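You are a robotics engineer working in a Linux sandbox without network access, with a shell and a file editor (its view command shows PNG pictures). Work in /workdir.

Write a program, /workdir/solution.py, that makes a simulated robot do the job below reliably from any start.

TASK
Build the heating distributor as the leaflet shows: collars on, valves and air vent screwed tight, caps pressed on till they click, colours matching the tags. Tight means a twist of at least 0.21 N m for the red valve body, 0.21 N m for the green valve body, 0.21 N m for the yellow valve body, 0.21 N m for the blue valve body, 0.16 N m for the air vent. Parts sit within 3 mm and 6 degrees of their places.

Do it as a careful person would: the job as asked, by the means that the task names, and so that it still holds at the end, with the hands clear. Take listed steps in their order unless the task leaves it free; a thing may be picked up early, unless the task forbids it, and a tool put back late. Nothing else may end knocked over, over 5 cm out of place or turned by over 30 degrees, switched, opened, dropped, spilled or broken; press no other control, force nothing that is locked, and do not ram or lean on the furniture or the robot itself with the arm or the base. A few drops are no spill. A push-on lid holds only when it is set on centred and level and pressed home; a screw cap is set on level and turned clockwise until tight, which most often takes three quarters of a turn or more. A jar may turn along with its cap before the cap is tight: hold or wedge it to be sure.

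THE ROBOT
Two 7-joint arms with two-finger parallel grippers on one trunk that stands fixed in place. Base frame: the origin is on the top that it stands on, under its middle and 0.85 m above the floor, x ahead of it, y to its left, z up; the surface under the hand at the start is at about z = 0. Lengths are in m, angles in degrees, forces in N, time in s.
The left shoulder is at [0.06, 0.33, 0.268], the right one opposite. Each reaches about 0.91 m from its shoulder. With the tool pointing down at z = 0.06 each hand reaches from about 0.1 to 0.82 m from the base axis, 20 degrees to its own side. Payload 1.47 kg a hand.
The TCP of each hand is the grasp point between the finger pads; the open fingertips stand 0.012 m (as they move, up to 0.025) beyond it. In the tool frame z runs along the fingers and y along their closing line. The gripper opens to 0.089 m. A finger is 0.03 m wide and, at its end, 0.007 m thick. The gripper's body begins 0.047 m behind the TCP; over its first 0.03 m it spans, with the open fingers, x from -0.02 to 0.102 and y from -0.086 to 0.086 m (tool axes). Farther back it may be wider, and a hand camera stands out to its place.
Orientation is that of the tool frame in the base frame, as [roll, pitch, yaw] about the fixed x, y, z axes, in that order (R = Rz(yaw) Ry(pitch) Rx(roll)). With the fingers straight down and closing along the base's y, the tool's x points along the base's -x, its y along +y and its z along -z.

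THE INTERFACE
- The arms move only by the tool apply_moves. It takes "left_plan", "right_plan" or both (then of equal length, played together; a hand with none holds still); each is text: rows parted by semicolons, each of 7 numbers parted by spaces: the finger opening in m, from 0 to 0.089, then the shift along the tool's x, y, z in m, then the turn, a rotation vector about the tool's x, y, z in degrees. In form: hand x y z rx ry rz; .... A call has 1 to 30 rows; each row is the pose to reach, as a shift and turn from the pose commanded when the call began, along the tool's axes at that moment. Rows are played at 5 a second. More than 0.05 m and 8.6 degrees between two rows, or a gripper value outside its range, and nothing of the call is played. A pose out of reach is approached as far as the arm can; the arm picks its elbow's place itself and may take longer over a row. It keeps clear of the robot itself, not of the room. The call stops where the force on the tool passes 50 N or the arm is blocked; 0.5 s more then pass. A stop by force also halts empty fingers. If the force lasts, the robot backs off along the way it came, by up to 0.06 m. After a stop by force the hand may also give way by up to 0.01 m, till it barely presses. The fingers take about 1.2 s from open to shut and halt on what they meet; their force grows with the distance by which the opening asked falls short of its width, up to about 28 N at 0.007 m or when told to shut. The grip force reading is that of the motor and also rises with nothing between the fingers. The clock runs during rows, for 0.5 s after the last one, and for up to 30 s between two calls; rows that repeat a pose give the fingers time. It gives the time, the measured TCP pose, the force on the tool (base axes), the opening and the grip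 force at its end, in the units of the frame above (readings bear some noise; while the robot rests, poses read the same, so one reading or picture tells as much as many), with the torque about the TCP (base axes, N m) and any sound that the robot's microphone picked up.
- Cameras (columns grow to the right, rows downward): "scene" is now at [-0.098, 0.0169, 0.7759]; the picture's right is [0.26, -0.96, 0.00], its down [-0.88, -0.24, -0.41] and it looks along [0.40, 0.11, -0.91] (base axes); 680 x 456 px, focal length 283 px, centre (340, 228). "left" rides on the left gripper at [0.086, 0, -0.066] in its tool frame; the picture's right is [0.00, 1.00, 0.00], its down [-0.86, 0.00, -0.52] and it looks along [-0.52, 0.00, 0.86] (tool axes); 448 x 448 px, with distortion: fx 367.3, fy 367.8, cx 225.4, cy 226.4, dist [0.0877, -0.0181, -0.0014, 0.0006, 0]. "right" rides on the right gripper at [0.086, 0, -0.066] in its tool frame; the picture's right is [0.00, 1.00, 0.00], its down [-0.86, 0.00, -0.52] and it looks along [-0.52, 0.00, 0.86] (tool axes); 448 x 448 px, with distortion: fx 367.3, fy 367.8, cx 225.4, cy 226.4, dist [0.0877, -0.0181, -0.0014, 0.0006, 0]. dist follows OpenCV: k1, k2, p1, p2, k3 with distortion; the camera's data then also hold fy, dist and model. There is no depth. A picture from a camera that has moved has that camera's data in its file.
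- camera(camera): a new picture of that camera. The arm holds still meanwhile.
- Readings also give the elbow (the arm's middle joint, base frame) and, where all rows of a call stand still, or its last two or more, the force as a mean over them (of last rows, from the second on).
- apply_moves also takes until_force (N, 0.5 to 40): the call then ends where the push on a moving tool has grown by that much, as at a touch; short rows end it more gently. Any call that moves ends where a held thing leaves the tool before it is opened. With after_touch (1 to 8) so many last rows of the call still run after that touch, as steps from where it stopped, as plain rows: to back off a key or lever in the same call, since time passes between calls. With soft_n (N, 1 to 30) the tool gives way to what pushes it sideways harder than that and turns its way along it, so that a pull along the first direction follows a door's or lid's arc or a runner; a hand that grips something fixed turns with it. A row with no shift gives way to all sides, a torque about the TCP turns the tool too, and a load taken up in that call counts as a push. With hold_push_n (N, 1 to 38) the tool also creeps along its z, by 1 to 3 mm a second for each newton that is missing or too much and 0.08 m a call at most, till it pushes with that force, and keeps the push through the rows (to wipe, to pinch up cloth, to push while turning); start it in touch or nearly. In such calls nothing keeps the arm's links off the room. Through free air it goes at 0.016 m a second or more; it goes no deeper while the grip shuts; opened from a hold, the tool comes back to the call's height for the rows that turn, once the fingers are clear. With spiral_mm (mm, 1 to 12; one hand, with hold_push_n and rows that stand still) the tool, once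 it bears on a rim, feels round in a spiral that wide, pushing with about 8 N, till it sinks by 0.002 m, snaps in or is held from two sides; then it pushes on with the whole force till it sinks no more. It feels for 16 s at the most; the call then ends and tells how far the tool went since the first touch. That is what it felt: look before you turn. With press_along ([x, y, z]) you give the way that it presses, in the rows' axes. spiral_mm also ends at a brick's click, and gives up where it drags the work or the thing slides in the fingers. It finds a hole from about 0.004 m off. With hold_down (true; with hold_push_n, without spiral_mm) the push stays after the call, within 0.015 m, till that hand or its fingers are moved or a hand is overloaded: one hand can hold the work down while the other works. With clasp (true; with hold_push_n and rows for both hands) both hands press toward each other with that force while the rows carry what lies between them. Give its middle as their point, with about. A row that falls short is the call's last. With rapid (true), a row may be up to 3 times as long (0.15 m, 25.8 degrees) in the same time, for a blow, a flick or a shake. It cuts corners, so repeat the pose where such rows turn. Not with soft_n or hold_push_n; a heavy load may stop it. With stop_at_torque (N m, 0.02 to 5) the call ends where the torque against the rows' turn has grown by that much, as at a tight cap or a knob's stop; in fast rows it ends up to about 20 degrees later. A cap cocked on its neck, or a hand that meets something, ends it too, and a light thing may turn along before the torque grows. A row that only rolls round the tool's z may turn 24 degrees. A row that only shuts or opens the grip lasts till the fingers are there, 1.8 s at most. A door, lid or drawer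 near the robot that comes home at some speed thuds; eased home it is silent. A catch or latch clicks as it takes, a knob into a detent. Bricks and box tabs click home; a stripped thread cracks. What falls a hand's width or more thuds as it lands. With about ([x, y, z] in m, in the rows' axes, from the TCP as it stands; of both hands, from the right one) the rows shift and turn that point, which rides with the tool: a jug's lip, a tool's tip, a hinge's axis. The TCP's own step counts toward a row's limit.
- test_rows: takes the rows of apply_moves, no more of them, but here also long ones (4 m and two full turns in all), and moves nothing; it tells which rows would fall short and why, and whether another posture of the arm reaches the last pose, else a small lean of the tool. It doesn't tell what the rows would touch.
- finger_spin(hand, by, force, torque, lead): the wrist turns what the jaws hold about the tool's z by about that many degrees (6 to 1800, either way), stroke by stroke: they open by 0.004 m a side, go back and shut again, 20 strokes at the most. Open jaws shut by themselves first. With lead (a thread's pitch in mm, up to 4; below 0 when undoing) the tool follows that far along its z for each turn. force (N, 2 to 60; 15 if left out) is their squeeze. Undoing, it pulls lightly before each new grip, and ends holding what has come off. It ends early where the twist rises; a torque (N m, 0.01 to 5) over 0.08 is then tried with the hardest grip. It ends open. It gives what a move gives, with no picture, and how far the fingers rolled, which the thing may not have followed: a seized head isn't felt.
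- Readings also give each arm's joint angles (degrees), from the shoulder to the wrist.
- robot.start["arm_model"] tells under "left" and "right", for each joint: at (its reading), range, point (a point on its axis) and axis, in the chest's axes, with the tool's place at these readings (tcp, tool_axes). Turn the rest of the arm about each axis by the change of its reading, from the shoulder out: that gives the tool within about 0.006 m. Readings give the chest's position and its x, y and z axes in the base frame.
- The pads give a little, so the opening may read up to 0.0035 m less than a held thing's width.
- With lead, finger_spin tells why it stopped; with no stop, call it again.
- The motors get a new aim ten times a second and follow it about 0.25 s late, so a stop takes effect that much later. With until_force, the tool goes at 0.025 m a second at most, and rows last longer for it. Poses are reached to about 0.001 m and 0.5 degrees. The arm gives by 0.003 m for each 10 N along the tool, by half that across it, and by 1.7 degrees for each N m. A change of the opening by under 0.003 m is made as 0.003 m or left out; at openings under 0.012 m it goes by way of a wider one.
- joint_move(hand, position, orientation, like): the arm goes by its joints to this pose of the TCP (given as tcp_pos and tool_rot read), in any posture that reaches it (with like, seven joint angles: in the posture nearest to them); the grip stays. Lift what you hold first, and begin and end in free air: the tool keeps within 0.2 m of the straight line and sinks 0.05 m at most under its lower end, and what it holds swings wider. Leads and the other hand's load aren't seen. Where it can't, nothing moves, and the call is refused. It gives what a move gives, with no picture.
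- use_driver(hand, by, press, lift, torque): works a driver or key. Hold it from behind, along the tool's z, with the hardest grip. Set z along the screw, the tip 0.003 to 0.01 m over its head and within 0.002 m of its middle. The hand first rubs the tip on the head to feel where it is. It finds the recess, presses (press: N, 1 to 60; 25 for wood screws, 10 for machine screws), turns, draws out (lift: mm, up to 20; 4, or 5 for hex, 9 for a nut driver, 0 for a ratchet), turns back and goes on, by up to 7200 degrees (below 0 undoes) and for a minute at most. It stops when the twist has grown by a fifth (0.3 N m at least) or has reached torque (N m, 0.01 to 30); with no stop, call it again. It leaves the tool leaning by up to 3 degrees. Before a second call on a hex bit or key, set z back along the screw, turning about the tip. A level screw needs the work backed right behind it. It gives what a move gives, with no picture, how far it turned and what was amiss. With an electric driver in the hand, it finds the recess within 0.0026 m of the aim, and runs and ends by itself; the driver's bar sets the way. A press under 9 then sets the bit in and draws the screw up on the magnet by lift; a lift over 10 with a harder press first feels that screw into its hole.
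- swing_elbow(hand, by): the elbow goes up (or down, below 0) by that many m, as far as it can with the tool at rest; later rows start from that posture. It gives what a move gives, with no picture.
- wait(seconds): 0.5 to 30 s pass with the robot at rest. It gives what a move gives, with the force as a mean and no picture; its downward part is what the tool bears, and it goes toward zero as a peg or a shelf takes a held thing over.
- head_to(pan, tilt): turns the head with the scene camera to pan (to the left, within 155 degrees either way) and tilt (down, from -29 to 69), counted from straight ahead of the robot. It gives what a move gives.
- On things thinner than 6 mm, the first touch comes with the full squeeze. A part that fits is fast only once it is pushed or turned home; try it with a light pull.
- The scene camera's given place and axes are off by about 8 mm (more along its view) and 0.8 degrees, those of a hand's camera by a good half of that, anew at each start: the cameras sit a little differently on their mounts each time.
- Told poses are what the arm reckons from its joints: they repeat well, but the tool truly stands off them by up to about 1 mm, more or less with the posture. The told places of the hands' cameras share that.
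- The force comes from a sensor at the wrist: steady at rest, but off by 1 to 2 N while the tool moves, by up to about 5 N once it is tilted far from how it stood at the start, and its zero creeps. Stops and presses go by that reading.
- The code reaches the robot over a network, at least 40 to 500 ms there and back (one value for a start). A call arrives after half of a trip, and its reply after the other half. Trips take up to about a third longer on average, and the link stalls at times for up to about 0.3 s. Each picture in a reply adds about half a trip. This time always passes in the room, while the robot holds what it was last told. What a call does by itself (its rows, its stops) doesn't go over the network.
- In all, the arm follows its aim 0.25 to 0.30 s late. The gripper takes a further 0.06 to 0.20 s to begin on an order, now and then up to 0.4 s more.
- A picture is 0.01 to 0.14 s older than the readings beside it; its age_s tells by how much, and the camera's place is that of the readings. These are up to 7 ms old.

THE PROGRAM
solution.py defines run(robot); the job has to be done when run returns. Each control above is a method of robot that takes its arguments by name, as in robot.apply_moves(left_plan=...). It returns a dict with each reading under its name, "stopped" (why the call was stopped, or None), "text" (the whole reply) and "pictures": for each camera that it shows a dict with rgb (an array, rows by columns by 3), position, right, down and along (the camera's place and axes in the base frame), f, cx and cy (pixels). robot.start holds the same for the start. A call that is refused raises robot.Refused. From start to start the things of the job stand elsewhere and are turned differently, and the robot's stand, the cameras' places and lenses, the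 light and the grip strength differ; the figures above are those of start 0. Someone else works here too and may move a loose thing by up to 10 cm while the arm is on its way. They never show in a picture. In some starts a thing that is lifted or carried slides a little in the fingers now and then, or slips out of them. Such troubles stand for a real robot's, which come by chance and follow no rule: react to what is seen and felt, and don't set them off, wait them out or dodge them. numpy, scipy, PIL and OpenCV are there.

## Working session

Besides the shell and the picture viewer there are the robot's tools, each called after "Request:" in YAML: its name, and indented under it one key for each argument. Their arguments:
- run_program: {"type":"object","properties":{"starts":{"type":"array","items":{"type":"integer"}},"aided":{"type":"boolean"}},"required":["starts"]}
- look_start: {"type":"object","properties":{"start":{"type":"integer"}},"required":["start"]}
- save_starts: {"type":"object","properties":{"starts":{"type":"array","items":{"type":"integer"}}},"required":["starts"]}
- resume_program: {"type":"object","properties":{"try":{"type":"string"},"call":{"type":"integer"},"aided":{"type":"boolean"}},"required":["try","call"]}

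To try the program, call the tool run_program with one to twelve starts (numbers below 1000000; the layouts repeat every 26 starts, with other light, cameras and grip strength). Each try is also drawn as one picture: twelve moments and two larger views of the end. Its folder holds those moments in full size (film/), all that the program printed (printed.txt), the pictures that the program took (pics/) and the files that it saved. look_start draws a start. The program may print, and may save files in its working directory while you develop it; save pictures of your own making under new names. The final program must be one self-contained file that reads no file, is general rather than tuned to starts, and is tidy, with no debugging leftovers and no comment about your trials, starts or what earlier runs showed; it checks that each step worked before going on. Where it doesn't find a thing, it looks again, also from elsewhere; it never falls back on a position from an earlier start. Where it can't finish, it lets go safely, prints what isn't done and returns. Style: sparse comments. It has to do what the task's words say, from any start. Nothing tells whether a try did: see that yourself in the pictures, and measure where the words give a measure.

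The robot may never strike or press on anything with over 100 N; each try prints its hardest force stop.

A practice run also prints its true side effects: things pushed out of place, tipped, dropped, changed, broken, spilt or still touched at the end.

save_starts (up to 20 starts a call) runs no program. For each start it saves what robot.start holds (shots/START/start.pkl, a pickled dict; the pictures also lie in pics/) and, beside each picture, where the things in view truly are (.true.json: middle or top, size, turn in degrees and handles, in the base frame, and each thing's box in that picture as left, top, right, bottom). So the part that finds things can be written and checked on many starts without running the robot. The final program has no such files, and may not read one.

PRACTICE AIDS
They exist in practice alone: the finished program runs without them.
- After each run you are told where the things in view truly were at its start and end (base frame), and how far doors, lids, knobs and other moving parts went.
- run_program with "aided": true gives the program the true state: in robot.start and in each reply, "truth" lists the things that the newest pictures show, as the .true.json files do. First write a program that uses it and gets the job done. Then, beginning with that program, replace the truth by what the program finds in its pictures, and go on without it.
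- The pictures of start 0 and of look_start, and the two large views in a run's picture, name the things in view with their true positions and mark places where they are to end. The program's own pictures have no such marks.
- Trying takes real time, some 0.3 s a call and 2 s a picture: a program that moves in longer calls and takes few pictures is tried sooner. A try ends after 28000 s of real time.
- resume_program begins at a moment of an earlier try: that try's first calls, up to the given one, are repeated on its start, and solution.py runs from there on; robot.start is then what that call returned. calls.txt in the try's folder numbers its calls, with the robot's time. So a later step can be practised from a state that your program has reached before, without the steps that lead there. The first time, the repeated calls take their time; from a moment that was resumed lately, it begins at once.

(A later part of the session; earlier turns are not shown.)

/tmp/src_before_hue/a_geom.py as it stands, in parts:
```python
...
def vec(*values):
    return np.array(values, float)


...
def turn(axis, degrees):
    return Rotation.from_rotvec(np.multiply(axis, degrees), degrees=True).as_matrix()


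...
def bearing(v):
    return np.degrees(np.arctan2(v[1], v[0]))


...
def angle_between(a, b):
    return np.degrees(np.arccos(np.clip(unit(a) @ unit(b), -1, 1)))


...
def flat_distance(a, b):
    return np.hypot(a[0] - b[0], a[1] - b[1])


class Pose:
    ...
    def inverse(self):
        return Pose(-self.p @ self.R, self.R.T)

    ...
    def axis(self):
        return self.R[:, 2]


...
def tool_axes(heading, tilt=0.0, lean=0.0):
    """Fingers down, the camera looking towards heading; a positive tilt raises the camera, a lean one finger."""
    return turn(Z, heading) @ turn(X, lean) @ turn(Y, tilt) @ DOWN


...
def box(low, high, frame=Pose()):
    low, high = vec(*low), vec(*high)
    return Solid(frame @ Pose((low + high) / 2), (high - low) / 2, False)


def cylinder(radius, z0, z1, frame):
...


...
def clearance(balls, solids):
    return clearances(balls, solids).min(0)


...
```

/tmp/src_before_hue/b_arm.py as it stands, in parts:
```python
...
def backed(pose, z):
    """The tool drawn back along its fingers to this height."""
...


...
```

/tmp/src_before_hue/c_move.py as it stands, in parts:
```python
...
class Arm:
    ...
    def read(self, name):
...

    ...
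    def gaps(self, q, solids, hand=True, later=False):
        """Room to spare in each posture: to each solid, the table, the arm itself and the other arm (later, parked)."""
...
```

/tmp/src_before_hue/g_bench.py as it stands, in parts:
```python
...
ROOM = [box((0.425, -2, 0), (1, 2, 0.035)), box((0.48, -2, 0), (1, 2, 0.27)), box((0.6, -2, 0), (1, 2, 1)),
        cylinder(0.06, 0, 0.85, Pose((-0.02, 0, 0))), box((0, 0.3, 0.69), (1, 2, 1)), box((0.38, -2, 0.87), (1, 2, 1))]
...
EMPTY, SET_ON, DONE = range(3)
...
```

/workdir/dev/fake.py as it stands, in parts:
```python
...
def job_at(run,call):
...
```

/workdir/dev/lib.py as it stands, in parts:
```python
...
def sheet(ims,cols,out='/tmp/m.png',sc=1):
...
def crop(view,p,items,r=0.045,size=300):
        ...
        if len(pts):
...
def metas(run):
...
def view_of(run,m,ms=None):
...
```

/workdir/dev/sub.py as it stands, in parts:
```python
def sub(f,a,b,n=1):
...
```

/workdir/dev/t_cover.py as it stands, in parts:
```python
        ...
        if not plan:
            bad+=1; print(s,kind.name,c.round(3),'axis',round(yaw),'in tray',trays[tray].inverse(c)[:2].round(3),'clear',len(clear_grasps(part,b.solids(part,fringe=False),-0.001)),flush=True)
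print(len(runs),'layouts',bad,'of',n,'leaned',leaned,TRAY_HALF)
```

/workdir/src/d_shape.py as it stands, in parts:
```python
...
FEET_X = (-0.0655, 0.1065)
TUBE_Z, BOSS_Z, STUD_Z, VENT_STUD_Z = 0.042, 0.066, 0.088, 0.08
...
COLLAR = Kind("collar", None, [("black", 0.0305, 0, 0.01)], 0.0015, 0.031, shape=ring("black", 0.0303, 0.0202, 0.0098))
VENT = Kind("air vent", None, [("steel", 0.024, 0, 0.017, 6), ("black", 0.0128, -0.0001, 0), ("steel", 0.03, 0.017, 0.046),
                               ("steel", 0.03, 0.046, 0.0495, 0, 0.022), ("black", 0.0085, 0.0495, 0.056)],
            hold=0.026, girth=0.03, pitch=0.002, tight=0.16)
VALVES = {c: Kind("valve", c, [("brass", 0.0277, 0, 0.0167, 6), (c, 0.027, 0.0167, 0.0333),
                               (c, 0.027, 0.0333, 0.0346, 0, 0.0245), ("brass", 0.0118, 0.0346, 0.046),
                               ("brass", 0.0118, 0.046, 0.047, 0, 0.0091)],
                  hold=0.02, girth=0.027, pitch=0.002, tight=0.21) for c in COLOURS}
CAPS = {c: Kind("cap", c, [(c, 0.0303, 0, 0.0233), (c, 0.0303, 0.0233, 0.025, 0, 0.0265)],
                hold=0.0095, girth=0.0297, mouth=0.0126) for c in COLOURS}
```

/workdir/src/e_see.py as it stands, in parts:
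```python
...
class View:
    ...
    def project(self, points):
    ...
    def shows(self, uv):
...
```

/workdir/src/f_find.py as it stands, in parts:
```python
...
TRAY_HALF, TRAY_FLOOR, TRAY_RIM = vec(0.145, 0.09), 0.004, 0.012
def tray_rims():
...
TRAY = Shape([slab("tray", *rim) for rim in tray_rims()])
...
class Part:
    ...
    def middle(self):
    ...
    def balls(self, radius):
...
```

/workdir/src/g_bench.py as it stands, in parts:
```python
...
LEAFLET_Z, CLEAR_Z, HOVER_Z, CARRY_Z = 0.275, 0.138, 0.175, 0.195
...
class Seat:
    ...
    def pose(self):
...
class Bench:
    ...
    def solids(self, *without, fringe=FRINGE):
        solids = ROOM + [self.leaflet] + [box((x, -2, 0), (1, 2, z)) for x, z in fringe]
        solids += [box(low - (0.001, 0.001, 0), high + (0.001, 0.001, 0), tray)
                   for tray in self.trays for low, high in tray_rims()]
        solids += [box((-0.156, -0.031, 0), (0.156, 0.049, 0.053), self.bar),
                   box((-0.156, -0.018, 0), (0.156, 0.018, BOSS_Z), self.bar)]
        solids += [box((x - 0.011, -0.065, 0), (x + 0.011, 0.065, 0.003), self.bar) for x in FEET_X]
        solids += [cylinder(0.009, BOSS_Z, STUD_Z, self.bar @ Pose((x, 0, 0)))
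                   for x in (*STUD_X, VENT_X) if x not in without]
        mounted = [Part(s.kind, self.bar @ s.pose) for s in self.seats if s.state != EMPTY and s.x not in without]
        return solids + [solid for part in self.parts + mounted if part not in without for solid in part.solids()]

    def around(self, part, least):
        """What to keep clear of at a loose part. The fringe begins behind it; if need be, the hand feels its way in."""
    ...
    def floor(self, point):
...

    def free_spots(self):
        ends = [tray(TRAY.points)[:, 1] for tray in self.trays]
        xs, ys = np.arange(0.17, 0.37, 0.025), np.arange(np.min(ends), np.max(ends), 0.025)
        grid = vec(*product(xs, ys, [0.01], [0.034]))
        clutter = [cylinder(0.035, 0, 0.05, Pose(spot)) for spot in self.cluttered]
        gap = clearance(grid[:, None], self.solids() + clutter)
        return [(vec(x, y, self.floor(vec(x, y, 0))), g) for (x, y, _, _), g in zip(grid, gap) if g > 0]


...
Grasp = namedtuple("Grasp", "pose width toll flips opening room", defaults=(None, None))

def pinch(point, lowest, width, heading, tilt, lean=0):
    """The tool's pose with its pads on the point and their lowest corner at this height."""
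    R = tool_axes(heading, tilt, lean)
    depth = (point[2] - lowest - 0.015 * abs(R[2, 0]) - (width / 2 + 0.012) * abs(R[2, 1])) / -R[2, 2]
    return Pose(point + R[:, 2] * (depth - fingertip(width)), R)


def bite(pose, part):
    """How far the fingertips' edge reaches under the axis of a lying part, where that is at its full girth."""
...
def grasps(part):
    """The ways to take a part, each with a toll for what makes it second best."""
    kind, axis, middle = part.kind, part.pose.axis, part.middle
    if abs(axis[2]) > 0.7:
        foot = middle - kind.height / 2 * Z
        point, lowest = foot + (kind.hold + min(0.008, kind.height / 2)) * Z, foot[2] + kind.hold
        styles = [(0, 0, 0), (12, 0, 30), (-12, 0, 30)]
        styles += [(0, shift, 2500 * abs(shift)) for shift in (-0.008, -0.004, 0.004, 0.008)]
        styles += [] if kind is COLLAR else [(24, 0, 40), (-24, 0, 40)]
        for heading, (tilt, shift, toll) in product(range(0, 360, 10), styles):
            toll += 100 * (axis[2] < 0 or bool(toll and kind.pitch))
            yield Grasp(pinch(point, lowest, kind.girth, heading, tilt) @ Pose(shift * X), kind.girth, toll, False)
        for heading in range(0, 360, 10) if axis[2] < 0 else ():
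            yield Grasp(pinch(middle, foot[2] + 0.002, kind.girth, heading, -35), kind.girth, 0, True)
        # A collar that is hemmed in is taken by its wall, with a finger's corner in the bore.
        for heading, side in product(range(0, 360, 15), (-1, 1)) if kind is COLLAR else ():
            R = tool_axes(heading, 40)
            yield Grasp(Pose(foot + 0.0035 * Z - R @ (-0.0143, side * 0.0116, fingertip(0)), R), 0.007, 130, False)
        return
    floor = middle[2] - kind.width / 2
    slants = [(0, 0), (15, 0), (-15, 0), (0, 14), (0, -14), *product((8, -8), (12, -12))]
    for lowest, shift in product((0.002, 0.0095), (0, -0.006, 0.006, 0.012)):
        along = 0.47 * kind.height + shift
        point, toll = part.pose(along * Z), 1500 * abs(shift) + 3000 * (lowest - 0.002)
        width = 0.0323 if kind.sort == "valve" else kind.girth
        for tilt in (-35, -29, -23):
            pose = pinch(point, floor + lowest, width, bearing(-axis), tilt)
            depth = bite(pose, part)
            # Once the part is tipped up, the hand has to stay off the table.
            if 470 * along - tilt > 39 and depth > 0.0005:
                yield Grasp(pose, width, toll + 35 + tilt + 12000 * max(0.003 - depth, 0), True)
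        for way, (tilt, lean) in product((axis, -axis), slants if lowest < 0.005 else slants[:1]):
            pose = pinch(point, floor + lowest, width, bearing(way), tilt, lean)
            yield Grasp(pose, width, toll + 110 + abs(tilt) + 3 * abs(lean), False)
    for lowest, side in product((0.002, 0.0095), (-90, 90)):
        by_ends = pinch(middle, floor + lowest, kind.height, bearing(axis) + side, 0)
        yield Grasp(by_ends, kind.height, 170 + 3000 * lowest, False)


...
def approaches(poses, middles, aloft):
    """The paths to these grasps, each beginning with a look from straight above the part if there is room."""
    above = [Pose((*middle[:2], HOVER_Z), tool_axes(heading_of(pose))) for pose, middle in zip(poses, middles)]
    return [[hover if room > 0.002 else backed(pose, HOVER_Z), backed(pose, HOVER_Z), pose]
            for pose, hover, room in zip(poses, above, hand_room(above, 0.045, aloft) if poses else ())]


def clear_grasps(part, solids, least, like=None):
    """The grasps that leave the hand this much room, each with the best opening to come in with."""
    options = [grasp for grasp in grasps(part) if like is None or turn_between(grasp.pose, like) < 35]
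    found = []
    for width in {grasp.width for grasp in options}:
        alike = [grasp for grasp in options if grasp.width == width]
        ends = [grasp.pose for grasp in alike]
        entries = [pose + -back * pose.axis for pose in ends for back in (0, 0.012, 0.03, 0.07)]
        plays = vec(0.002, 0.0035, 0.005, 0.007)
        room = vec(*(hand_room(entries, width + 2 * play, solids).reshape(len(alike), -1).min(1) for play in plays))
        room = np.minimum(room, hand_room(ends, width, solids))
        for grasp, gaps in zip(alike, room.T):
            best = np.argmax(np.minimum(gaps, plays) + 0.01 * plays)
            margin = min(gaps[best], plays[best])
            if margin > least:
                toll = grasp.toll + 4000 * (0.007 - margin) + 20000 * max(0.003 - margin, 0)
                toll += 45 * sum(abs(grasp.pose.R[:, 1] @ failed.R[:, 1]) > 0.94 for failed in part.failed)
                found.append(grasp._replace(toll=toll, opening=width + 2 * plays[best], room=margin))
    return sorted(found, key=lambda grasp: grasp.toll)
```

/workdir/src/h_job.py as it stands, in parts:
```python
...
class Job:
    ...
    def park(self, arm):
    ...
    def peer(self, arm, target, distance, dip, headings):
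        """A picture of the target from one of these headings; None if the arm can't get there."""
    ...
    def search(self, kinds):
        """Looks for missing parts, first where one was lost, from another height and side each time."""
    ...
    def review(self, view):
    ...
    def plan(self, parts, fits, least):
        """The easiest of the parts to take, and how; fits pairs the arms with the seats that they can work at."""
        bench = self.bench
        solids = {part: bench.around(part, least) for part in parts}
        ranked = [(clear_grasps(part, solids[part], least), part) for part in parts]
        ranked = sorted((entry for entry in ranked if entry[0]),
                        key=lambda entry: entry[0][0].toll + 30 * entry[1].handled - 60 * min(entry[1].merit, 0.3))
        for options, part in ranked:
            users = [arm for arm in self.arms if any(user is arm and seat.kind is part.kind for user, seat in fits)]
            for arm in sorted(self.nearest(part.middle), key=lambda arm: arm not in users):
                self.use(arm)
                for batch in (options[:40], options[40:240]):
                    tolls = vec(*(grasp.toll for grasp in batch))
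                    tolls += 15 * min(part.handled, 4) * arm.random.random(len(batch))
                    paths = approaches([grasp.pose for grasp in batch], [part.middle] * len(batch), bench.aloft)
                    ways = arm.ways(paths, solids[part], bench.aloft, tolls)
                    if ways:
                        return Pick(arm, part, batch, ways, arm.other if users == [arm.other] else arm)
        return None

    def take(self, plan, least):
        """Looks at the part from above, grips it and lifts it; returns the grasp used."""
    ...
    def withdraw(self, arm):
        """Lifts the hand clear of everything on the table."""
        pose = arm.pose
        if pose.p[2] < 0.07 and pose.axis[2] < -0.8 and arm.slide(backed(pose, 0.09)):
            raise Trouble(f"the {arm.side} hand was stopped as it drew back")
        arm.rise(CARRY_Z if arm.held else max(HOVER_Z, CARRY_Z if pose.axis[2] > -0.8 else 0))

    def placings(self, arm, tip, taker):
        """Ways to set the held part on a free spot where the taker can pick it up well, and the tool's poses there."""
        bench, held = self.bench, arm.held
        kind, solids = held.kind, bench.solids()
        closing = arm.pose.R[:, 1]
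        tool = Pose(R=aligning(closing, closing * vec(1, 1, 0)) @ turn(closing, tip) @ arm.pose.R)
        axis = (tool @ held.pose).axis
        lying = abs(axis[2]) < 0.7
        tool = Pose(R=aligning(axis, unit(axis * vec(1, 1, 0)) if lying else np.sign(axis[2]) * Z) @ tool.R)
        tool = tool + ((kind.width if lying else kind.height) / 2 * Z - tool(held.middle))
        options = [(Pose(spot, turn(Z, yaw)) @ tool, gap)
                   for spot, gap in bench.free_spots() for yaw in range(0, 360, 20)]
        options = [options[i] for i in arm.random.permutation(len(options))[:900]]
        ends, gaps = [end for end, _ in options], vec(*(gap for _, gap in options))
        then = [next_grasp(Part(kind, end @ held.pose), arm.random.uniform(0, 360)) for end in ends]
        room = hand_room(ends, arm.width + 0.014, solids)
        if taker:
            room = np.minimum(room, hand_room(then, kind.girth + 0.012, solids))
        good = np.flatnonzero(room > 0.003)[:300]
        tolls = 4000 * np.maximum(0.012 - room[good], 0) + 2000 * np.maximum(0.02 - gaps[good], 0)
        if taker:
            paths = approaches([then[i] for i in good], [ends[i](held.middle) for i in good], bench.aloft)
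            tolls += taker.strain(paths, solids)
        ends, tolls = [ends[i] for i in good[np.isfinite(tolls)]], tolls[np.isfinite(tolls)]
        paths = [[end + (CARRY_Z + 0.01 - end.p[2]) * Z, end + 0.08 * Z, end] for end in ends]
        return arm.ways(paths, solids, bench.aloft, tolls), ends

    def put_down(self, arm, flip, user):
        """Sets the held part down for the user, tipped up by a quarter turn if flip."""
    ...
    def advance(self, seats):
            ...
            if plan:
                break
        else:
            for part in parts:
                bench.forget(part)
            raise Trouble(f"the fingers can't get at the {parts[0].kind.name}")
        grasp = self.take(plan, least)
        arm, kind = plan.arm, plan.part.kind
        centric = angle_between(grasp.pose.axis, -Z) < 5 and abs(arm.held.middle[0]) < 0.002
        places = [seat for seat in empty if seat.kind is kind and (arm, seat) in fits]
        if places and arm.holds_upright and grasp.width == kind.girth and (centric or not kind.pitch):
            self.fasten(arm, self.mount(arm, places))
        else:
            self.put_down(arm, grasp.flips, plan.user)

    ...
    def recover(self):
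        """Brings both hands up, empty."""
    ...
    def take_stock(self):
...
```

```bash
cd /workdir; export OMP_NUM_THREADS=1 OPENBLAS_NUM_THREADS=1
sed -i 's/b.solids(part,fringe=False)/b.around(part,-1)/' dev/t_cover.py
cat > dev/t_anywhere.py <<'EOF'
"""t_anywhere.py N seed xlo xhi: can the planner take a dropped part lying anywhere on the top?"""
exec(open('/workdir/dev/fake.py').read())
LOG=open('/dev/null','w')
runs={}
for d in sorted(glob.glob('/workdir/runs/0[23]*_start*/meta.pkl')):
    run=d.split('/')[-2]; ms=metas(run)
    if ms and ms[-1]['trays'] and ms[-1]['seats'] and ms[0]['call']<10: runs[int(run.split('start')[1])%26]=run
rng=np.random.default_rng(int(sys.argv[2])); xlo,xhi=map(float,sys.argv[3:5]); R=[]; t0=time.time()
for s,run in sorted(runs.items()):
    job,r,m=job_at(run,10**6); b=job.bench; job.busy=set(job.arms)
    for a in job.arms: job.park(a)
    ys=[t(TRAY.points)[:,1] for t in b.trays]
    for i in range(int(sys.argv[1])):
        kind,lying,done=[(VENT,True,8),(VALVES['red'],True,6),(CAPS['red'],True,11),(COLLAR,False,2),(VALVES['red'],True,6),(CAPS['red'],False,11)][i%6]
        for k,x in enumerate(b.seats): x.state,x.z=(DONE if k<done else EMPTY),x.home
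        b.parts=[]; bases=[cylinder(0.065,0,0.2,Pose(a.chain.shoulder*vec(1,1,0))) for a in job.arms]
        real=[box((-0.156,-0.02,0.024),(0.156,0.045,0.06),b.bar)]+[box((x-0.011,-0.065,0),(x+0.011,0.065,0.003),b.bar) for x in FEET_X]+[box((x-0.008,-0.012,0),(x+0.008,0.012,0.03),b.bar) for x in FEET_X]+[box(l,h,t) for t in b.trays for l,h in tray_rims()]+bases+ROOM[2:3]+[b.leaflet]
        while True:
            c=vec(rng.uniform(xlo,xhi),rng.uniform(np.min(ys),np.max(ys)+0.03),0); c[2]=b.floor(c)+(kind.width if lying else kind.height)/2; yaw=rng.uniform(0,360)
            part=Part(kind,Pose(c,turn(Z,yaw)@turn(Y,90 if lying else 0))@Pose((0,0,-kind.height/2)),0.5)
            if clearance(part.balls(kind.width/2)[None],real)[0]>0: break
        b.parts=[part]; fits={(a,x) for a in job.arms for x in b.seats}
        plan=job.plan([part],fits,0.0015); tier=0
        if not plan: plan=job.plan([part],fits,-0.001); tier=1 if plan else 2
        R.append((*c[:2],tier))
        if not plan: print(s,kind.name,'lying' if lying else 'up',c.round(3),'axis',round(yaw),'on bar',b.bar.inverse(c)[:2].round(3),'clear',len(clear_grasps(part,b.around(part,-1),-0.001)),flush=True)
    if time.time()-t0>520: break
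R=np.array(R); print(len(R),'tiers',np.bincount(R[:,2].astype(int)))
EOF
timeout 570 python3 dev/t_anywhere.py 6 0 0.40 0.465
```

```text
0 collar up [0.461 0.479 0.005] axis 1 on bar [-0.341 -0.271] clear 0
0 red valve lying [ 0.456 -0.317  0.014] axis 263 on bar [-0.062  0.474] clear 0
1 collar up [0.464 0.255 0.005] axis 234 on bar [ 0.276 -0.025] clear 0
3 collar up [ 0.458 -0.218  0.005] axis 224 on bar [ 0.137 -0.286] clear 0
4 red valve lying [ 0.452 -0.207  0.014] axis 19 on bar [-0.119 -0.308] clear 0
5 red cap lying [0.462 0.019 0.015] axis 273 on bar [-0.176 -0.164] clear 0
6 air vent lying [0.46  0.548 0.015] axis 5 on bar [0.518 0.198] clear 0
6 red valve lying [0.456 0.561 0.014] axis 345 on bar [0.525 0.21 ] clear 0
6 collar up [0.453 0.055 0.005] axis 84 on bar [ 0.169 -0.15 ] clear 0
6 red valve lying [0.452 0.503 0.014] axis 96 on bar [0.481 0.172] clear 0
7 air vent lying [0.449 0.086 0.015] axis 334 on bar [0.136 0.16 ] clear 0
7 red cap lying [0.422 0.003 0.015] axis 348 on bar [0.158 0.075] clear 0
7 red valve lying [ 0.458 -0.203  0.014] axis 45 on bar [ 0.297 -0.08 ] clear 0
8 air vent lying [0.453 0.124 0.015] axis 104 on bar [ 0.097 -0.244] clear 0
9 red valve lying [ 0.442 -0.228  0.014] axis 253 on bar [-0.269 -0.114] clear 0
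9 red cap lying [ 0.461 -0.379  0.015] axis 311 on bar [-0.416 -0.076] clear 0
9 red valve lying [0.432 0.495 0.014] axis 279 on bar [ 0.407 -0.372] clear 0
10 air vent lying [0.457 0.175 0.015] axis 124 on bar [-0.204 -0.103] clear 0
10 red valve lying [ 0.465 -0.028  0.014] axis 66 on bar [-0.256  0.093] clear 0
10 red cap lying [0.457 0.489 0.015] axis 240 on bar [-0.136 -0.41 ] clear 0
10 collar up [0.462 0.608 0.005] axis 269 on bar [-0.115 -0.527] clear 0
10 red valve lying [ 0.456 -0.1    0.014] axis 51 on bar [-0.263  0.165] clear 0
11 collar up [ 0.437 -0.552  0.005] axis 278 on bar [ 0.515 -0.214] clear 0
11 red valve lying [0.464 0.054 0.014] axis 115 on bar [0.068 0.197] clear 0
12 collar up [0.457 0.041 0.005] axis 329 on bar [ 0.185 -0.031] clear 0
12 red valve lying [0.45  0.501 0.014] axis 46 on bar [0.173 0.43 ] clear 0
13 air vent lying [0.441 0.368 0.015] axis 59 on bar [0.004 0.121] clear 0
13 red valve lying [0.444 0.182 0.014] axis 256 on bar [0.187 0.089] clear 0
13 red cap lying [0.43  0.38  0.015] axis 284 on bar [-0.009  0.112] clear 0
13 red valve lying [0.453 0.36  0.014] axis 356 on bar [0.014 0.13 ] clear 0
14 red cap lying [ 0.454 -0.165  0.015] axis 117 on bar [ 0.009 -0.268] clear 0
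14 collar up [0.465 0.249 0.005] axis 175 on bar [ 0.376 -0.075] clear 0
15 red valve lying [ 0.424 -0.116  0.014] axis 195 on bar [0.179 0.017] clear 0
15 red cap lying [0.448 0.325 0.015] axis 50 on bar [0.025 0.432] clear 0
15 red valve lying [ 0.455 -0.109  0.014] axis 353 on bar [0.205 0.036] clear 0
15 red cap up [ 0.463 -0.029  0.012] axis 271 on bar [0.18  0.114] clear 0
16 air vent lying [0.459 0.09  0.015] axis 311 on bar [-0.193 -0.079] clear 0
16 red valve lying [ 0.446 -0.091  0.014] axis 276 on bar [-0.23   0.099] clear 0
17 air vent lying [0.458 0.2   0.015] axis 14 on bar [0.217 0.1  ] clear 0
17 red valve lying [0.446 0.185 0.014] axis 297 on bar [0.206 0.085] clear 0
18 red valve lying [ 0.445 -0.118  0.014] axis 63 on bar [ 0.241 -0.032] clear 0
18 red cap lying [ 0.444 -0.081  0.015] axis 119 on bar [ 0.221 -0.002] clear 0
18 collar up [ 0.461 -0.251  0.005] axis 184 on bar [ 0.328 -0.135] clear 0
19 air vent lying [ 0.436 -0.333  0.015] axis 257 on bar [-0.21  0.45] clear 0
20 air vent lying [ 0.459 -0.289  0.015] axis 86 on bar [0.084 0.248] clear 0
21 collar up [0.455 0.298 0.005] axis 141 on bar [ 0.371 -0.064] clear 0
22 air vent lying [0.459 0.392 0.015] axis 64 on bar [-0.019  0.389] clear 0
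22 collar up [ 0.464 -0.17   0.005] axis 299 on bar [ 0.305 -0.07 ] clear 0
23 air vent lying [0.464 0.298 0.015] axis 280 on bar [0.107 0.371] clear 0
23 red valve lying [0.458 0.088 0.014] axis 128 on bar [0.17  0.171] clear 0
23 red cap lying [ 0.434 -0.324  0.015] axis 280 on bar [ 0.284 -0.226] clear 0
24 air vent lying [0.445 0.159 0.015] axis 264 on bar [-0.034 -0.208] clear 0
24 red valve lying [0.434 0.032 0.014] axis 103 on bar [-0.122 -0.117] clear 0
25 air vent lying [0.446 0.478 0.015] axis 244 on bar [-0.38   0.086] clear 0
25 red valve lying [0.424 0.198 0.014] axis 203 on bar [-0.099  0.069] clear 0
25 red cap lying [0.461 0.002 0.015] axis 59 on bar [0.096 0.109] clear 0
25 collar up [0.457 0.531 0.005] axis 17 on bar [-0.433  0.096] clear 0
25 red valve lying [0.413 0.261 0.014] axis 284 on bar [-0.163  0.056] clear 0
150 tiers [69 23 58]
```

```bash
cd /workdir; export OMP_NUM_THREADS=1 OPENBLAS_NUM_THREADS=1; timeout 575 python3 dev/t_anywhere.py 12 1 0.05 0.40
```

```text
0 red cap lying [0.06  0.415 0.015] axis 194 on bar [ 0.057 -0.35 ] clear 89
0 collar up [0.064 0.186 0.005] axis 165 on bar [ 0.132 -0.133] clear 281
1 red valve lying [ 0.146 -0.435  0.014] axis 232 on bar [-0.449 -0.252] clear 5
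1 collar up [0.125 0.208 0.005] axis 290 on bar [0.014 0.194] clear 295
1 red cap up [0.059 0.243 0.012] axis 331 on bar [-0.005  0.267] clear 324
1 collar up [ 0.052 -0.175  0.005] axis 152 on bar [-0.319 -0.008] clear 286
1 red valve lying [0.087 0.202 0.014] axis 137 on bar [-0.016  0.218] clear 95
3 collar up [ 0.076 -0.186  0.005] axis 275 on bar [-0.23  -0.172] clear 292
3 red valve lying [ 0.088 -0.243  0.014] axis 102 on bar [-0.23 -0.23] clear 95
4 red cap lying [ 0.116 -0.043  0.015] axis 83 on bar [-0.133  0.066] clear 0
4 collar up [0.177 0.329 0.005] axis 10 on bar [0.224 0.187] clear 49
4 red valve lying [ 0.095 -0.215  0.014] axis 202 on bar [-0.295  0.003] clear 95
5 air vent lying [0.151 0.354 0.015] axis 90 on bar [ 0.28  -0.121] clear 99
5 red valve lying [ 0.151 -0.358  0.014] axis 267 on bar [-0.286  0.312] clear 95
6 collar up [ 0.07  -0.041  0.005] axis 202 on bar [-0.172  0.05 ] clear 0
8 collar up [ 0.082 -0.229  0.005] axis 357 on bar [-0.269  0.114] clear 295
9 red cap lying [ 0.105 -0.225  0.015] axis 151 on bar [-0.142  0.198] clear 89
9 air vent lying [0.108 0.433 0.015] axis 57 on bar [ 0.468 -0.048] clear 99
9 collar up [0.107 0.232 0.005] axis 142 on bar [0.282 0.028] clear 296
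10 air vent lying [0.145 0.296 0.015] axis 289 on bar [ 0.127 -0.153] clear 84
10 collar up [ 0.057 -0.185  0.005] axis 112 on bar [0.108 0.336] clear 287
10 red valve lying [ 0.059 -0.182  0.014] axis 270 on bar [0.107 0.332] clear 93
10 red cap up [0.162 0.366 0.012] axis 194 on bar [ 0.125 -0.225] clear 284
12 collar up [ 0.133 -0.414  0.005] axis 277 on bar [-0.135 -0.488] clear 263
12 red cap up [0.179 0.134 0.012] axis 326 on bar [-0.094  0.06 ] clear 0
12 red cap lying [0.15  0.183 0.015] axis 301 on bar [-0.124  0.109] clear 54
13 red valve lying [0.154 0.254 0.014] axis 60 on bar [ 0.064 -0.182] clear 95
14 red cap up [0.118 0.386 0.012] axis 350 on bar [0.327 0.295] clear 324
14 red valve lying [0.105 0.448 0.014] axis 329 on bar [0.374 0.336] clear 95
14 red cap up [0.101 0.448 0.012] axis 96 on bar [0.373 0.339] clear 324
15 air vent lying [ 0.053 -0.208  0.015] axis 335 on bar [-0.124 -0.215] clear 99
15 red valve lying [0.088 0.207 0.014] axis 123 on bar [-0.258  0.179] clear 95
16 air vent lying [0.052 0.125 0.015] axis 261 on bar [0.208 0.002] clear 14
16 red cap lying [ 0.062 -0.204  0.015] axis 104 on bar [0.107 0.314] clear 83
16 red cap up [0.12  0.261 0.012] axis 96 on bar [ 0.181 -0.148] clear 321
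18 air vent lying [0.133 0.205 0.015] axis 190 on bar [-0.196  0.069] clear 65
19 red valve lying [ 0.146 -0.291  0.014] axis 224 on bar [0.078 0.396] clear 79
19 collar up [0.156 0.433 0.005] axis 58 on bar [ 0.038 -0.327] clear 300
19 air vent lying [0.221 0.155 0.015] axis 347 on bar [-0.015 -0.047] clear 0
19 collar up [0.174 0.086 0.005] axis 133 on bar [0.034 0.021] clear 0
20 red cap up [ 0.148 -0.403  0.012] axis 269 on bar [ 0.266 -0.029] clear 317
20 air vent lying [ 0.096 -0.258  0.015] axis 155 on bar [ 0.135 -0.112] clear 88
21 red valve lying [0.34  0.131 0.014] axis 147 on bar [ 0.176 -0.006] clear 0
21 red valve lying [0.057 0.429 0.014] axis 231 on bar [0.371 0.355] clear 95
21 collar up [ 0.327 -0.528  0.009] axis 14 on bar [-0.454 -0.199] clear 2
22 red cap lying [0.056 0.206 0.015] axis 116 on bar [-0.245  0.005] clear 89
22 collar up [ 0.13  -0.236  0.005] axis 170 on bar [ 0.068 -0.315] clear 300
23 air vent lying [ 0.076 -0.027  0.015] axis 10 on bar [-0.153 -0.063] clear 0
23 red cap up [0.16  0.301 0.012] axis 169 on bar [-0.181  0.274] clear 324
23 collar up [ 0.107 -0.451  0.005] axis 127 on bar [ 0.016 -0.454] clear 300
24 air vent lying [ 0.157 -0.409  0.015] axis 340 on bar [-0.276  0.38 ] clear 49
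24 collar up [0.175 0.065 0.005] axis 116 on bar [0.071 0.057] clear 0
24 air vent lying [ 0.05  -0.226  0.015] axis 104 on bar [-0.068  0.342] clear 84
24 red valve lying [0.075 0.212 0.014] axis 226 on bar [0.248 0.038] clear 89
25 red valve lying [0.136 0.277 0.014] axis 203 on bar [-0.173 -0.22 ] clear 95
25 red cap up [0.32  0.04  0.012] axis 343 on bar [ 0.061 -0.033] clear 0
300 tiers [230  14  56]
```

```bash
cd /workdir; export OMP_NUM_THREADS=1 OPENBLAS_NUM_THREADS=1
python3 - <<'EOF'
s=open('/workdir/dev/t_anywhere.py').read()
s=s.replace("rng=np.random.default_rng(int(sys.argv[2])); xlo,xhi=map(float,sys.argv[3:5]);","rng=np.random.default_rng(int(sys.argv[2]));")
s=s.replace("c=vec(rng.uniform(xlo,xhi),rng.uniform(np.min(ys),np.max(ys)+0.03),0);","t=sorted(b.trays,key=lambda t:t.p[1])[int(kind.sort in ('valve','collar'))]; c=t(vec(*(rng.uniform(-1,1,2)*(TRAY_HALF-0.03)),0)); c=c+(b.bar.p-c)*rng.uniform()*(rng.uniform()<0.3)+np.r_[rng.normal(size=2)*0.065,0];")
s=s.replace("if clearance(part.balls(kind.width/2)[None],real)[0]>0: break","if c[0]<0.45 and clearance(part.balls(kind.width/2)[None],real)[0]>0: break")
open('/workdir/dev/t_drops.py','w').write(s)
EOF
timeout 575 python3 dev/t_drops.py 24 1
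```

```text
0 red valve lying [0.152 0.23  0.014] axis 221 on bar [ 0.034 -0.144] clear 95
1 air vent lying [0.279 0.022 0.015] axis 198 on bar [-0.021 -0.045] clear 0
1 collar up [0.171 0.33  0.005] axis 239 on bar [0.135 0.242] clear 62
1 collar up [0.322 0.1   0.005] axis 33 on bar [ 0.066 -0.024] clear 0
3 collar up [0.225 0.074 0.005] axis 325 on bar [-0.028  0.05 ] clear 0
3 collar up [0.076 0.251 0.005] axis 138 on bar [-0.135  0.255] clear 298
4 collar up [0.261 0.028 0.005] axis 329 on bar [-0.002 -0.029] clear 0
5 red valve lying [0.156 0.394 0.014] axis 294 on bar [ 0.309 -0.15 ] clear 95
5 collar up [0.145 0.435 0.005] axis 251 on bar [ 0.347 -0.166] clear 300
7 red cap up [ 0.15  -0.324  0.012] axis 115 on bar [ 0.1   -0.346] clear 319
8 red valve lying [0.175 0.375 0.014] axis 358 on bar [0.338 0.042] clear 68
8 collar up [0.184 0.049 0.005] axis 112 on bar [0.013 0.022] clear 0
10 red cap lying [ 0.331 -0.323  0.019] axis 204 on bar [-0.19  0.41] clear 0
10 air vent lying [ 0.304 -0.333  0.019] axis 166 on bar [-0.165  0.426] clear 0
10 red valve lying [0.216 0.162 0.014] axis 169 on bar [ 0.028 -0.038] clear 0
10 red cap up [0.237 0.156 0.012] axis 139 on bar [ 0.007 -0.037] clear 0
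11 red cap lying [ 0.402 -0.083  0.015] axis 263 on bar [0.133 0.061] clear 0
11 collar up [0.162 0.336 0.005] axis 339 on bar [-0.341  0.148] clear 300
11 collar up [ 0.302 -0.027  0.005] axis 15 on bar [0.027 0.021] clear 0
12 air vent lying [ 0.147 -0.353  0.015] axis 258 on bar [-0.121 -0.427] clear 36
14 collar up [ 0.232 -0.001  0.005] axis 58 on bar [0.044 0.007] clear 0
15 air vent lying [ 0.155 -0.333  0.015] axis 334 on bar [ 0.019 -0.288] clear 87
15 red valve lying [0.182 0.207 0.014] axis 79 on bar [-0.172  0.217] clear 24
15 red valve lying [0.448 0.072 0.014] axis 259 on bar [0.126 0.2  ] clear 0
15 air vent lying [ 0.147 -0.259  0.015] axis 180 on bar [-0.018 -0.224] clear 99
15 red cap up [ 0.173 -0.306  0.012] axis 175 on bar [ 0.025 -0.257] clear 64
16 red valve lying [0.221 0.011 0.014] axis 286 on bar [0.015 0.064] clear 0
17 red valve lying [0.18  0.273 0.014] axis 241 on bar [-0.066  0.155] clear 84
18 red cap up [ 0.127 -0.201  0.012] axis 129 on bar [ 0.02  -0.275] clear 324
18 air vent lying [ 0.137 -0.411  0.015] axis 316 on bar [ 0.143 -0.446] clear 62
19 collar up [0.162 0.282 0.005] axis 352 on bar [ 0.038 -0.176] clear 300
19 red valve lying [0.14  0.309 0.014] axis 88 on bar [ 0.059 -0.204] clear 95
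19 red cap lying [ 0.166 -0.331  0.015] axis 330 on bar [0.059 0.437] clear 1
19 collar up [0.135 0.443 0.005] axis 185 on bar [ 0.058 -0.338] clear 300
20 air vent lying [ 0.328 -0.604  0.019] axis 342 on bar [0.421 0.192] clear 0
20 red valve lying [0.43  0.211 0.014] axis 280 on bar [-0.396  0.109] clear 0
20 collar up [ 0.285 -0.15   0.005] axis 95 on bar [-0.012  0.048] clear 0
22 collar up [0.254 0.115 0.005] axis 187 on bar [-0.03   0.044] clear 0
23 red valve lying [0.321 0.022 0.014] axis 23 on bar [0.063 0.063] clear 0
23 air vent lying [ 0.12  -0.451  0.015] axis 191 on bar [ 0.028 -0.449] clear 99
23 red valve lying [0.155 0.258 0.014] axis 186 on bar [-0.172  0.231] clear 95
23 red cap lying [ 0.146 -0.259  0.015] axis 119 on bar [-0.01 -0.26] clear 89
24 red cap up [ 0.366 -0.009  0.012] axis 291 on bar [-0.109 -0.039] clear 0
24 collar up [0.216 0.058 0.005] axis 84 on bar [0.04  0.031] clear 0
24 red cap up [ 0.163 -0.276  0.012] axis 321 on bar [-0.179  0.289] clear 130
24 red cap lying [0.2   0.026 0.015] axis 308 on bar [0.026 0.064] clear 0
25 red valve lying [0.445 0.257 0.014] axis 222 on bar [-0.158  0.088] clear 0
600 tiers [531  22  47]
```

```bash
cd /workdir; python3 - <<'EOF'
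exec(open('/workdir/dev/final_views.py').read())
c=[]
for run in ('030_start29','030_start34','032_start47','032_start49','030_start30','028_start40'):
    for m in metas(run):
        if m['bar'] and m['measured'] and not m['held']:
            bar=Pose(*m['bar']); eye=bar.inverse(np.array(m['pic']['position']))
            v=None
            if abs(eye[1])>0.1:
                v=view_of(run,m)
                ok=v.shows(v.project(bar(np.array([(x,0,0.01) for x in FEET_X])))).all()
                if ok: c.append((eye[2]/abs(eye[1]),np.sign(eye[1]),v,bar))
c.sort(key=lambda e:e[0]); ims=[]
for sgn in (-1,1):
    for r,s,v,bar in [e for e in c if e[1]==sgn][:3]: print(round(r,2),s); ims.append(crop(v,bar((0.02,0,0.03)),[],0.15,600))
sheet(ims,3)
EOF
```

```text
1.6 -1.0
```

View /tmp/m.png

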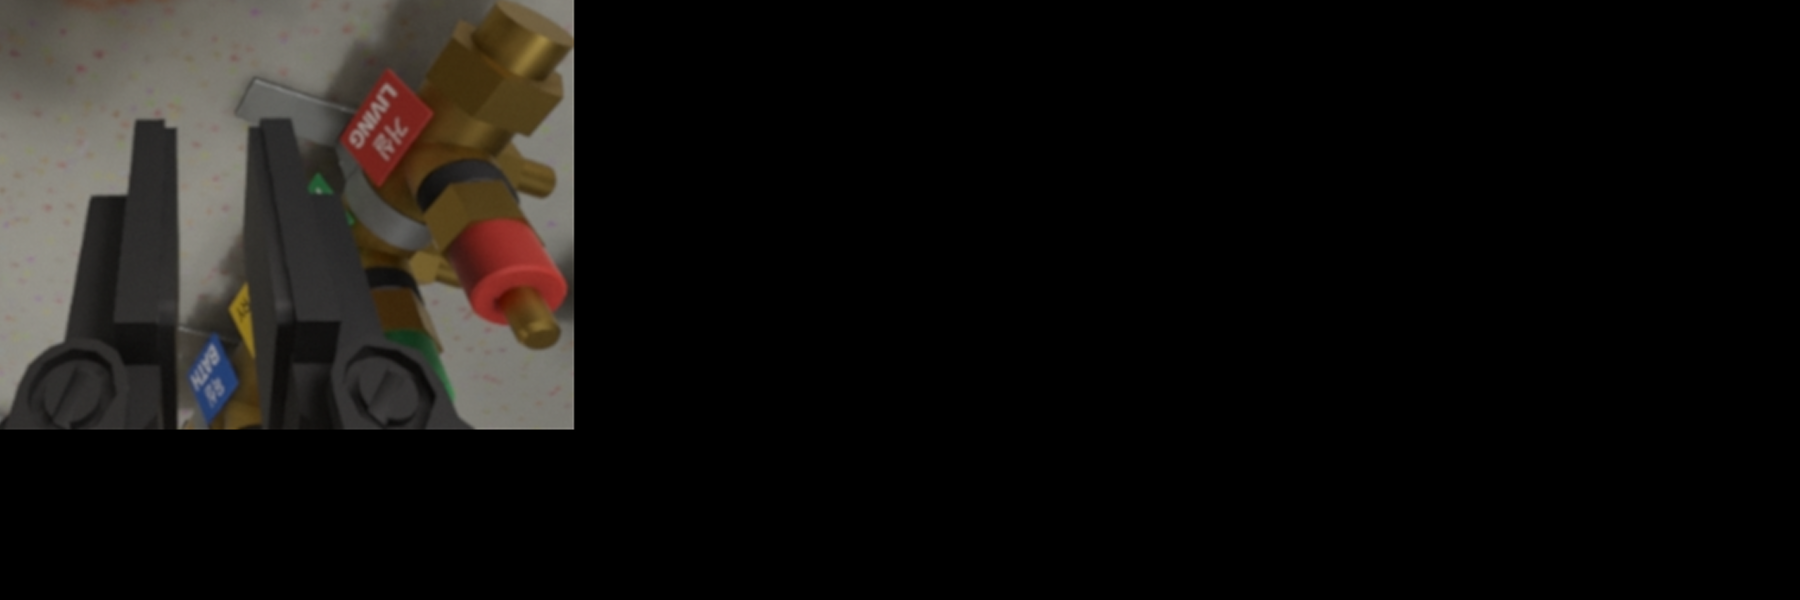

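```bash
cd /workdir; export OMP_NUM_THREADS=1 OPENBLAS_NUM_THREADS=1; cp -r src /tmp/src_before_steep
python3 - <<'EOF'
exec(open('/workdir/dev/sub.py').read())
sub('g_bench.py','''        solids += [box((-0.156, -0.031, 0), (0.156, 0.049, 0.053), self.bar),
                   box((-0.156, -0.018, 0), (0.156, 0.018, BOSS_Z), self.bar)]
        solids += [box((x - 0.011, -0.065, 0), (x + 0.011, 0.065, 0.003), self.bar) for x in FEET_X]
''','''        solids += [box((-0.115, -0.031, 0.028), (0.1, 0.049, 0.053), self.bar),
                   box((-0.156, -0.023, 0.019), (0.156, 0.023, 0.053), self.bar),
                   box((-0.156, -0.018, 0.02), (0.156, 0.018, BOSS_Z), self.bar)]
        solids += [box((x - 0.011, -y, 0), (x + 0.011, y, z), self.bar)
                   for x in FEET_X for y, z in ((0.065, 0.003), (0.021, 0.03))]
''')
sub('g_bench.py','''def pinch(point, lowest, width, heading, tilt, lean=0):
    """The tool's pose with its pads on the point and their lowest corner at this height."""
    R = tool_axes(heading, tilt, lean)
''','''def pinch(point, lowest, width, heading, tilt, lean=0, shift=0):
    """The tool's pose with its pads on the point, shifted along their edge, and their lowest corner at this height."""
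    R = tool_axes(heading, tilt, lean)
    point = point + shift * R[:, 0]
''')
sub('g_bench.py','''        styles += [] if kind is COLLAR else [(24, 0, 40), (-24, 0, 40)]
''','''        styles += [] if kind is COLLAR else [(24, 0, 40), (-24, 0, 40)]
        styles += [(30, 0.008, 150), (45, 0.009, 170)]
''')
sub('g_bench.py','''pinch(point, lowest, kind.girth, heading, tilt) @ Pose(shift * X), kind.girth''','''pinch(point, lowest, kind.girth, heading, tilt, 0, shift), kind.girth''')
sub('g_bench.py','''    slants = [(0, 0), (15, 0), (-15, 0), (0, 14), (0, -14), *product((8, -8), (12, -12))]
''','''    slants = [(0, 0), (15, 0), (-15, 0), (0, 14), (0, -14), *product((8, -8), (12, -12))]
    slants += [(30, 0), (45, 0), (0, 26), (0, -26), (25, 20), (25, -20)]
''')
sub('g_bench.py','''            yield Grasp(pose, width, toll + 110 + abs(tilt) + 3 * abs(lean), False)
    for lowest, side in product((0.002, 0.0095), (-90, 90)):
        by_ends = pinch(middle, floor + lowest, kind.height, bearing(axis) + side, 0)
        yield Grasp(by_ends, kind.height, 170 + 3000 * lowest, False)
''','''            if tilt < 20 or bite(pose, part) > 0.002:
                yield Grasp(pose, width, toll + 110 + abs(tilt) + 3 * abs(lean) + 50 * (tilt > 20), False)
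    for lowest, side, tilt in product((0.002, 0.0095), (-90, 90), (0, 25, 45)):
        by_ends = pinch(middle, floor + lowest, kind.height, bearing(axis) + side, tilt, 0, tilt / 7000)
        if tilt < 20 or lowest < 0.005:
            yield Grasp(by_ends, kind.height, 170 + 3000 * lowest + tilt, False)
''')
sub('g_bench.py','''    """The paths to these grasps, each beginning with a look from straight above the part if there is room."""''',
'''    """The paths to these grasps; where the camera comes in low, they begin straight above the part if there is room."""''')
sub('g_bench.py','''[[hover if room > 0.002 else backed(pose, HOVER_Z), backed(pose, HOVER_Z), pose]''','''[[hover if room > 0.002 and pose.R[2, 0] < -0.1 else backed(pose, HOVER_Z), backed(pose, HOVER_Z), pose]''')
sub('g_bench.py','for back in (0, 0.012, 0.03, 0.07)]','for back in (0, 0.012, 0.03, 0.07, 0.12)]')
sub('h_job.py','for batch in (options[:40], options[40:240]):','for batch in (options[:40], options[40:240], options[240:]):')
sub('h_job.py','if pose.p[2] < 0.07 and pose.axis[2] < -0.8 and','if pose.p[2] < 0.07 and pose.axis[2] < -0.65 and')
sub('h_job.py','''        centric = angle_between(grasp.pose.axis, -Z) < 5 and abs(arm.held.middle[0]) < 0.002
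''','''        slant = angle_between(grasp.pose.axis, -Z)
        handy = slant < 5 and abs(arm.held.middle[0]) < 0.002 if kind.pitch else slant < 27
''')
sub('h_job.py','grasp.width == kind.girth and (centric or not kind.pitch):','grasp.width == kind.girth and handy:')
EOF
timeout 575 python3 dev/t_drops.py 24 1
```

```text
1 air vent lying [0.279 0.022 0.015] axis 198 on bar [-0.021 -0.045] clear 0
1 collar up [0.322 0.1   0.005] axis 33 on bar [ 0.066 -0.024] clear 0
3 collar up [0.225 0.074 0.005] axis 325 on bar [-0.028  0.05 ] clear 0
3 collar up [0.076 0.251 0.005] axis 138 on bar [-0.135  0.255] clear 362
4 collar up [0.261 0.028 0.005] axis 329 on bar [-0.002 -0.029] clear 0
8 collar up [0.184 0.049 0.005] axis 112 on bar [0.013 0.022] clear 0
10 red valve lying [0.216 0.162 0.014] axis 169 on bar [ 0.028 -0.038] clear 0
10 red cap up [0.237 0.156 0.012] axis 139 on bar [ 0.007 -0.037] clear 0
11 red cap lying [ 0.402 -0.083  0.015] axis 263 on bar [0.133 0.061] clear 0
11 collar up [ 0.302 -0.027  0.005] axis 15 on bar [0.027 0.021] clear 0
12 air vent lying [ 0.147 -0.353  0.015] axis 258 on bar [-0.121 -0.427] clear 61
14 collar up [ 0.232 -0.001  0.005] axis 58 on bar [0.044 0.007] clear 0
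15 red valve lying [0.182 0.207 0.014] axis 79 on bar [-0.172  0.217] clear 39
19 red cap lying [ 0.166 -0.331  0.015] axis 330 on bar [0.059 0.437] clear 7
20 collar up [ 0.285 -0.15   0.005] axis 95 on bar [-0.012  0.048] clear 0
22 collar up [0.254 0.115 0.005] axis 187 on bar [-0.03   0.044] clear 0
23 red valve lying [0.321 0.022 0.014] axis 23 on bar [0.063 0.063] clear 0
24 red cap up [ 0.366 -0.009  0.012] axis 291 on bar [-0.109 -0.039] clear 0
24 collar up [0.216 0.058 0.005] axis 84 on bar [0.04  0.031] clear 0
24 red cap lying [0.2   0.026 0.015] axis 308 on bar [0.026 0.064] clear 0
600 tiers [563  17  20]
```

```bash
cd /workdir; export OMP_NUM_THREADS=1 OPENBLAS_NUM_THREADS=1
python3 - <<'EOF'
exec(open('/workdir/dev/sub.py').read())
sub('h_job.py','''        tolls = 4000 * np.maximum(0.012 - room[good], 0) + 2000 * np.maximum(0.02 - gaps[good], 0)
''','''        tolls = 4000 * np.maximum(0.012 - room[good], 0) + 2000 * np.maximum(0.02 - gaps[good], 0)
        tolls += vec(*(bench.remoteness(ends[i](held.middle)) for i in good))
''')
sub('g_bench.py','''    def free_spots(self):
''','''    def remoteness(self, spot):
        """A toll for setting a part down towards the borders of the work area."""
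        low, high = sorted(tray.p[1] for tray in self.trays)
        return 400 * (max(abs(spot[0] - 0.27) - 0.03, 0) + max(low - spot[1], spot[1] - high, 0))

    def free_spots(self):
''')
EOF
cat > /tmp/xg.py <<'EOF'

_grasps=grasps; MODE=[None]
def _style(g):
    R=g.pose.R; lean=np.degrees(np.arcsin(abs(R[2,1]))); tilt=np.degrees(np.arcsin(R[2,0]/np.cos(np.radians(lean))))
    return round(tilt),round(lean),g.width>0.04
def grasps(part):
    return [g for g in _grasps(part) if MODE[0] is None or _style(g)==MODE[0]]
def _build(job):
    job.take_stock(); b=job.bench; rng=np.random.default_rng(int(abs(b.bar.p[0])*1e5)); fits={(a,s) for a in job.arms for s in b.seats}
    todo=[COLLAR,COLLAR,COLLAR,*VALVES.values(),*VALVES.values(),VENT,VENT,VENT,VENT,CAPS['red'],CAPS['blue']]
    for i,kind in enumerate(todo):
        try:
            parts=[p for p in b.parts if p.kind is kind]
            if not parts: job.search({kind}); continue
            part=parts[rng.integers(len(parts))]
            styles=[(30,0,False),(45,0,False)] if abs(part.pose.axis[2])>0.7 else [(30,0,False),(45,0,False),(0,26,False),(25,20,False),(25,0,True),(45,0,True)]
            for k in rng.permutation(len(styles)):
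                MODE[0]=styles[k]; plan=job.plan([part],fits,0.0015)
                if plan: break
            else: print('TEST no plan',kind.name,file=LOG); continue
            print('TEST',kind.name,'up' if abs(part.pose.axis[2])>0.7 else 'lying',MODE[0],'call',CALLS[0],file=LOG)
            g=job.take(plan,0.0015); MODE[0]=None
            print('   width',plan.arm.width,'of',g.width,file=LOG)
            job.put_down(plan.arm,False,plan.arm); p=b.parts[-1]
            v=job.peer(plan.arm,p.middle,0.26,75,range(0,360,20))
            seen=[s for s in job.review(v) if s.kind is kind and flat_distance(s.middle,p.middle)<0.06]
            print('   after',[((1e3*(s.middle-p.middle)).round(1).tolist(),round(angle_between(s.pose.axis,p.pose.axis))) for s in seen],file=LOG)
        except Trouble as t:
            MODE[0]=None; print('TROUBLE',t,'call',CALLS[0],file=LOG); job.recover()
Job.build=_build
EOF
python3 build.py dev /tmp/xg.py
```

```text
2152 lines
```

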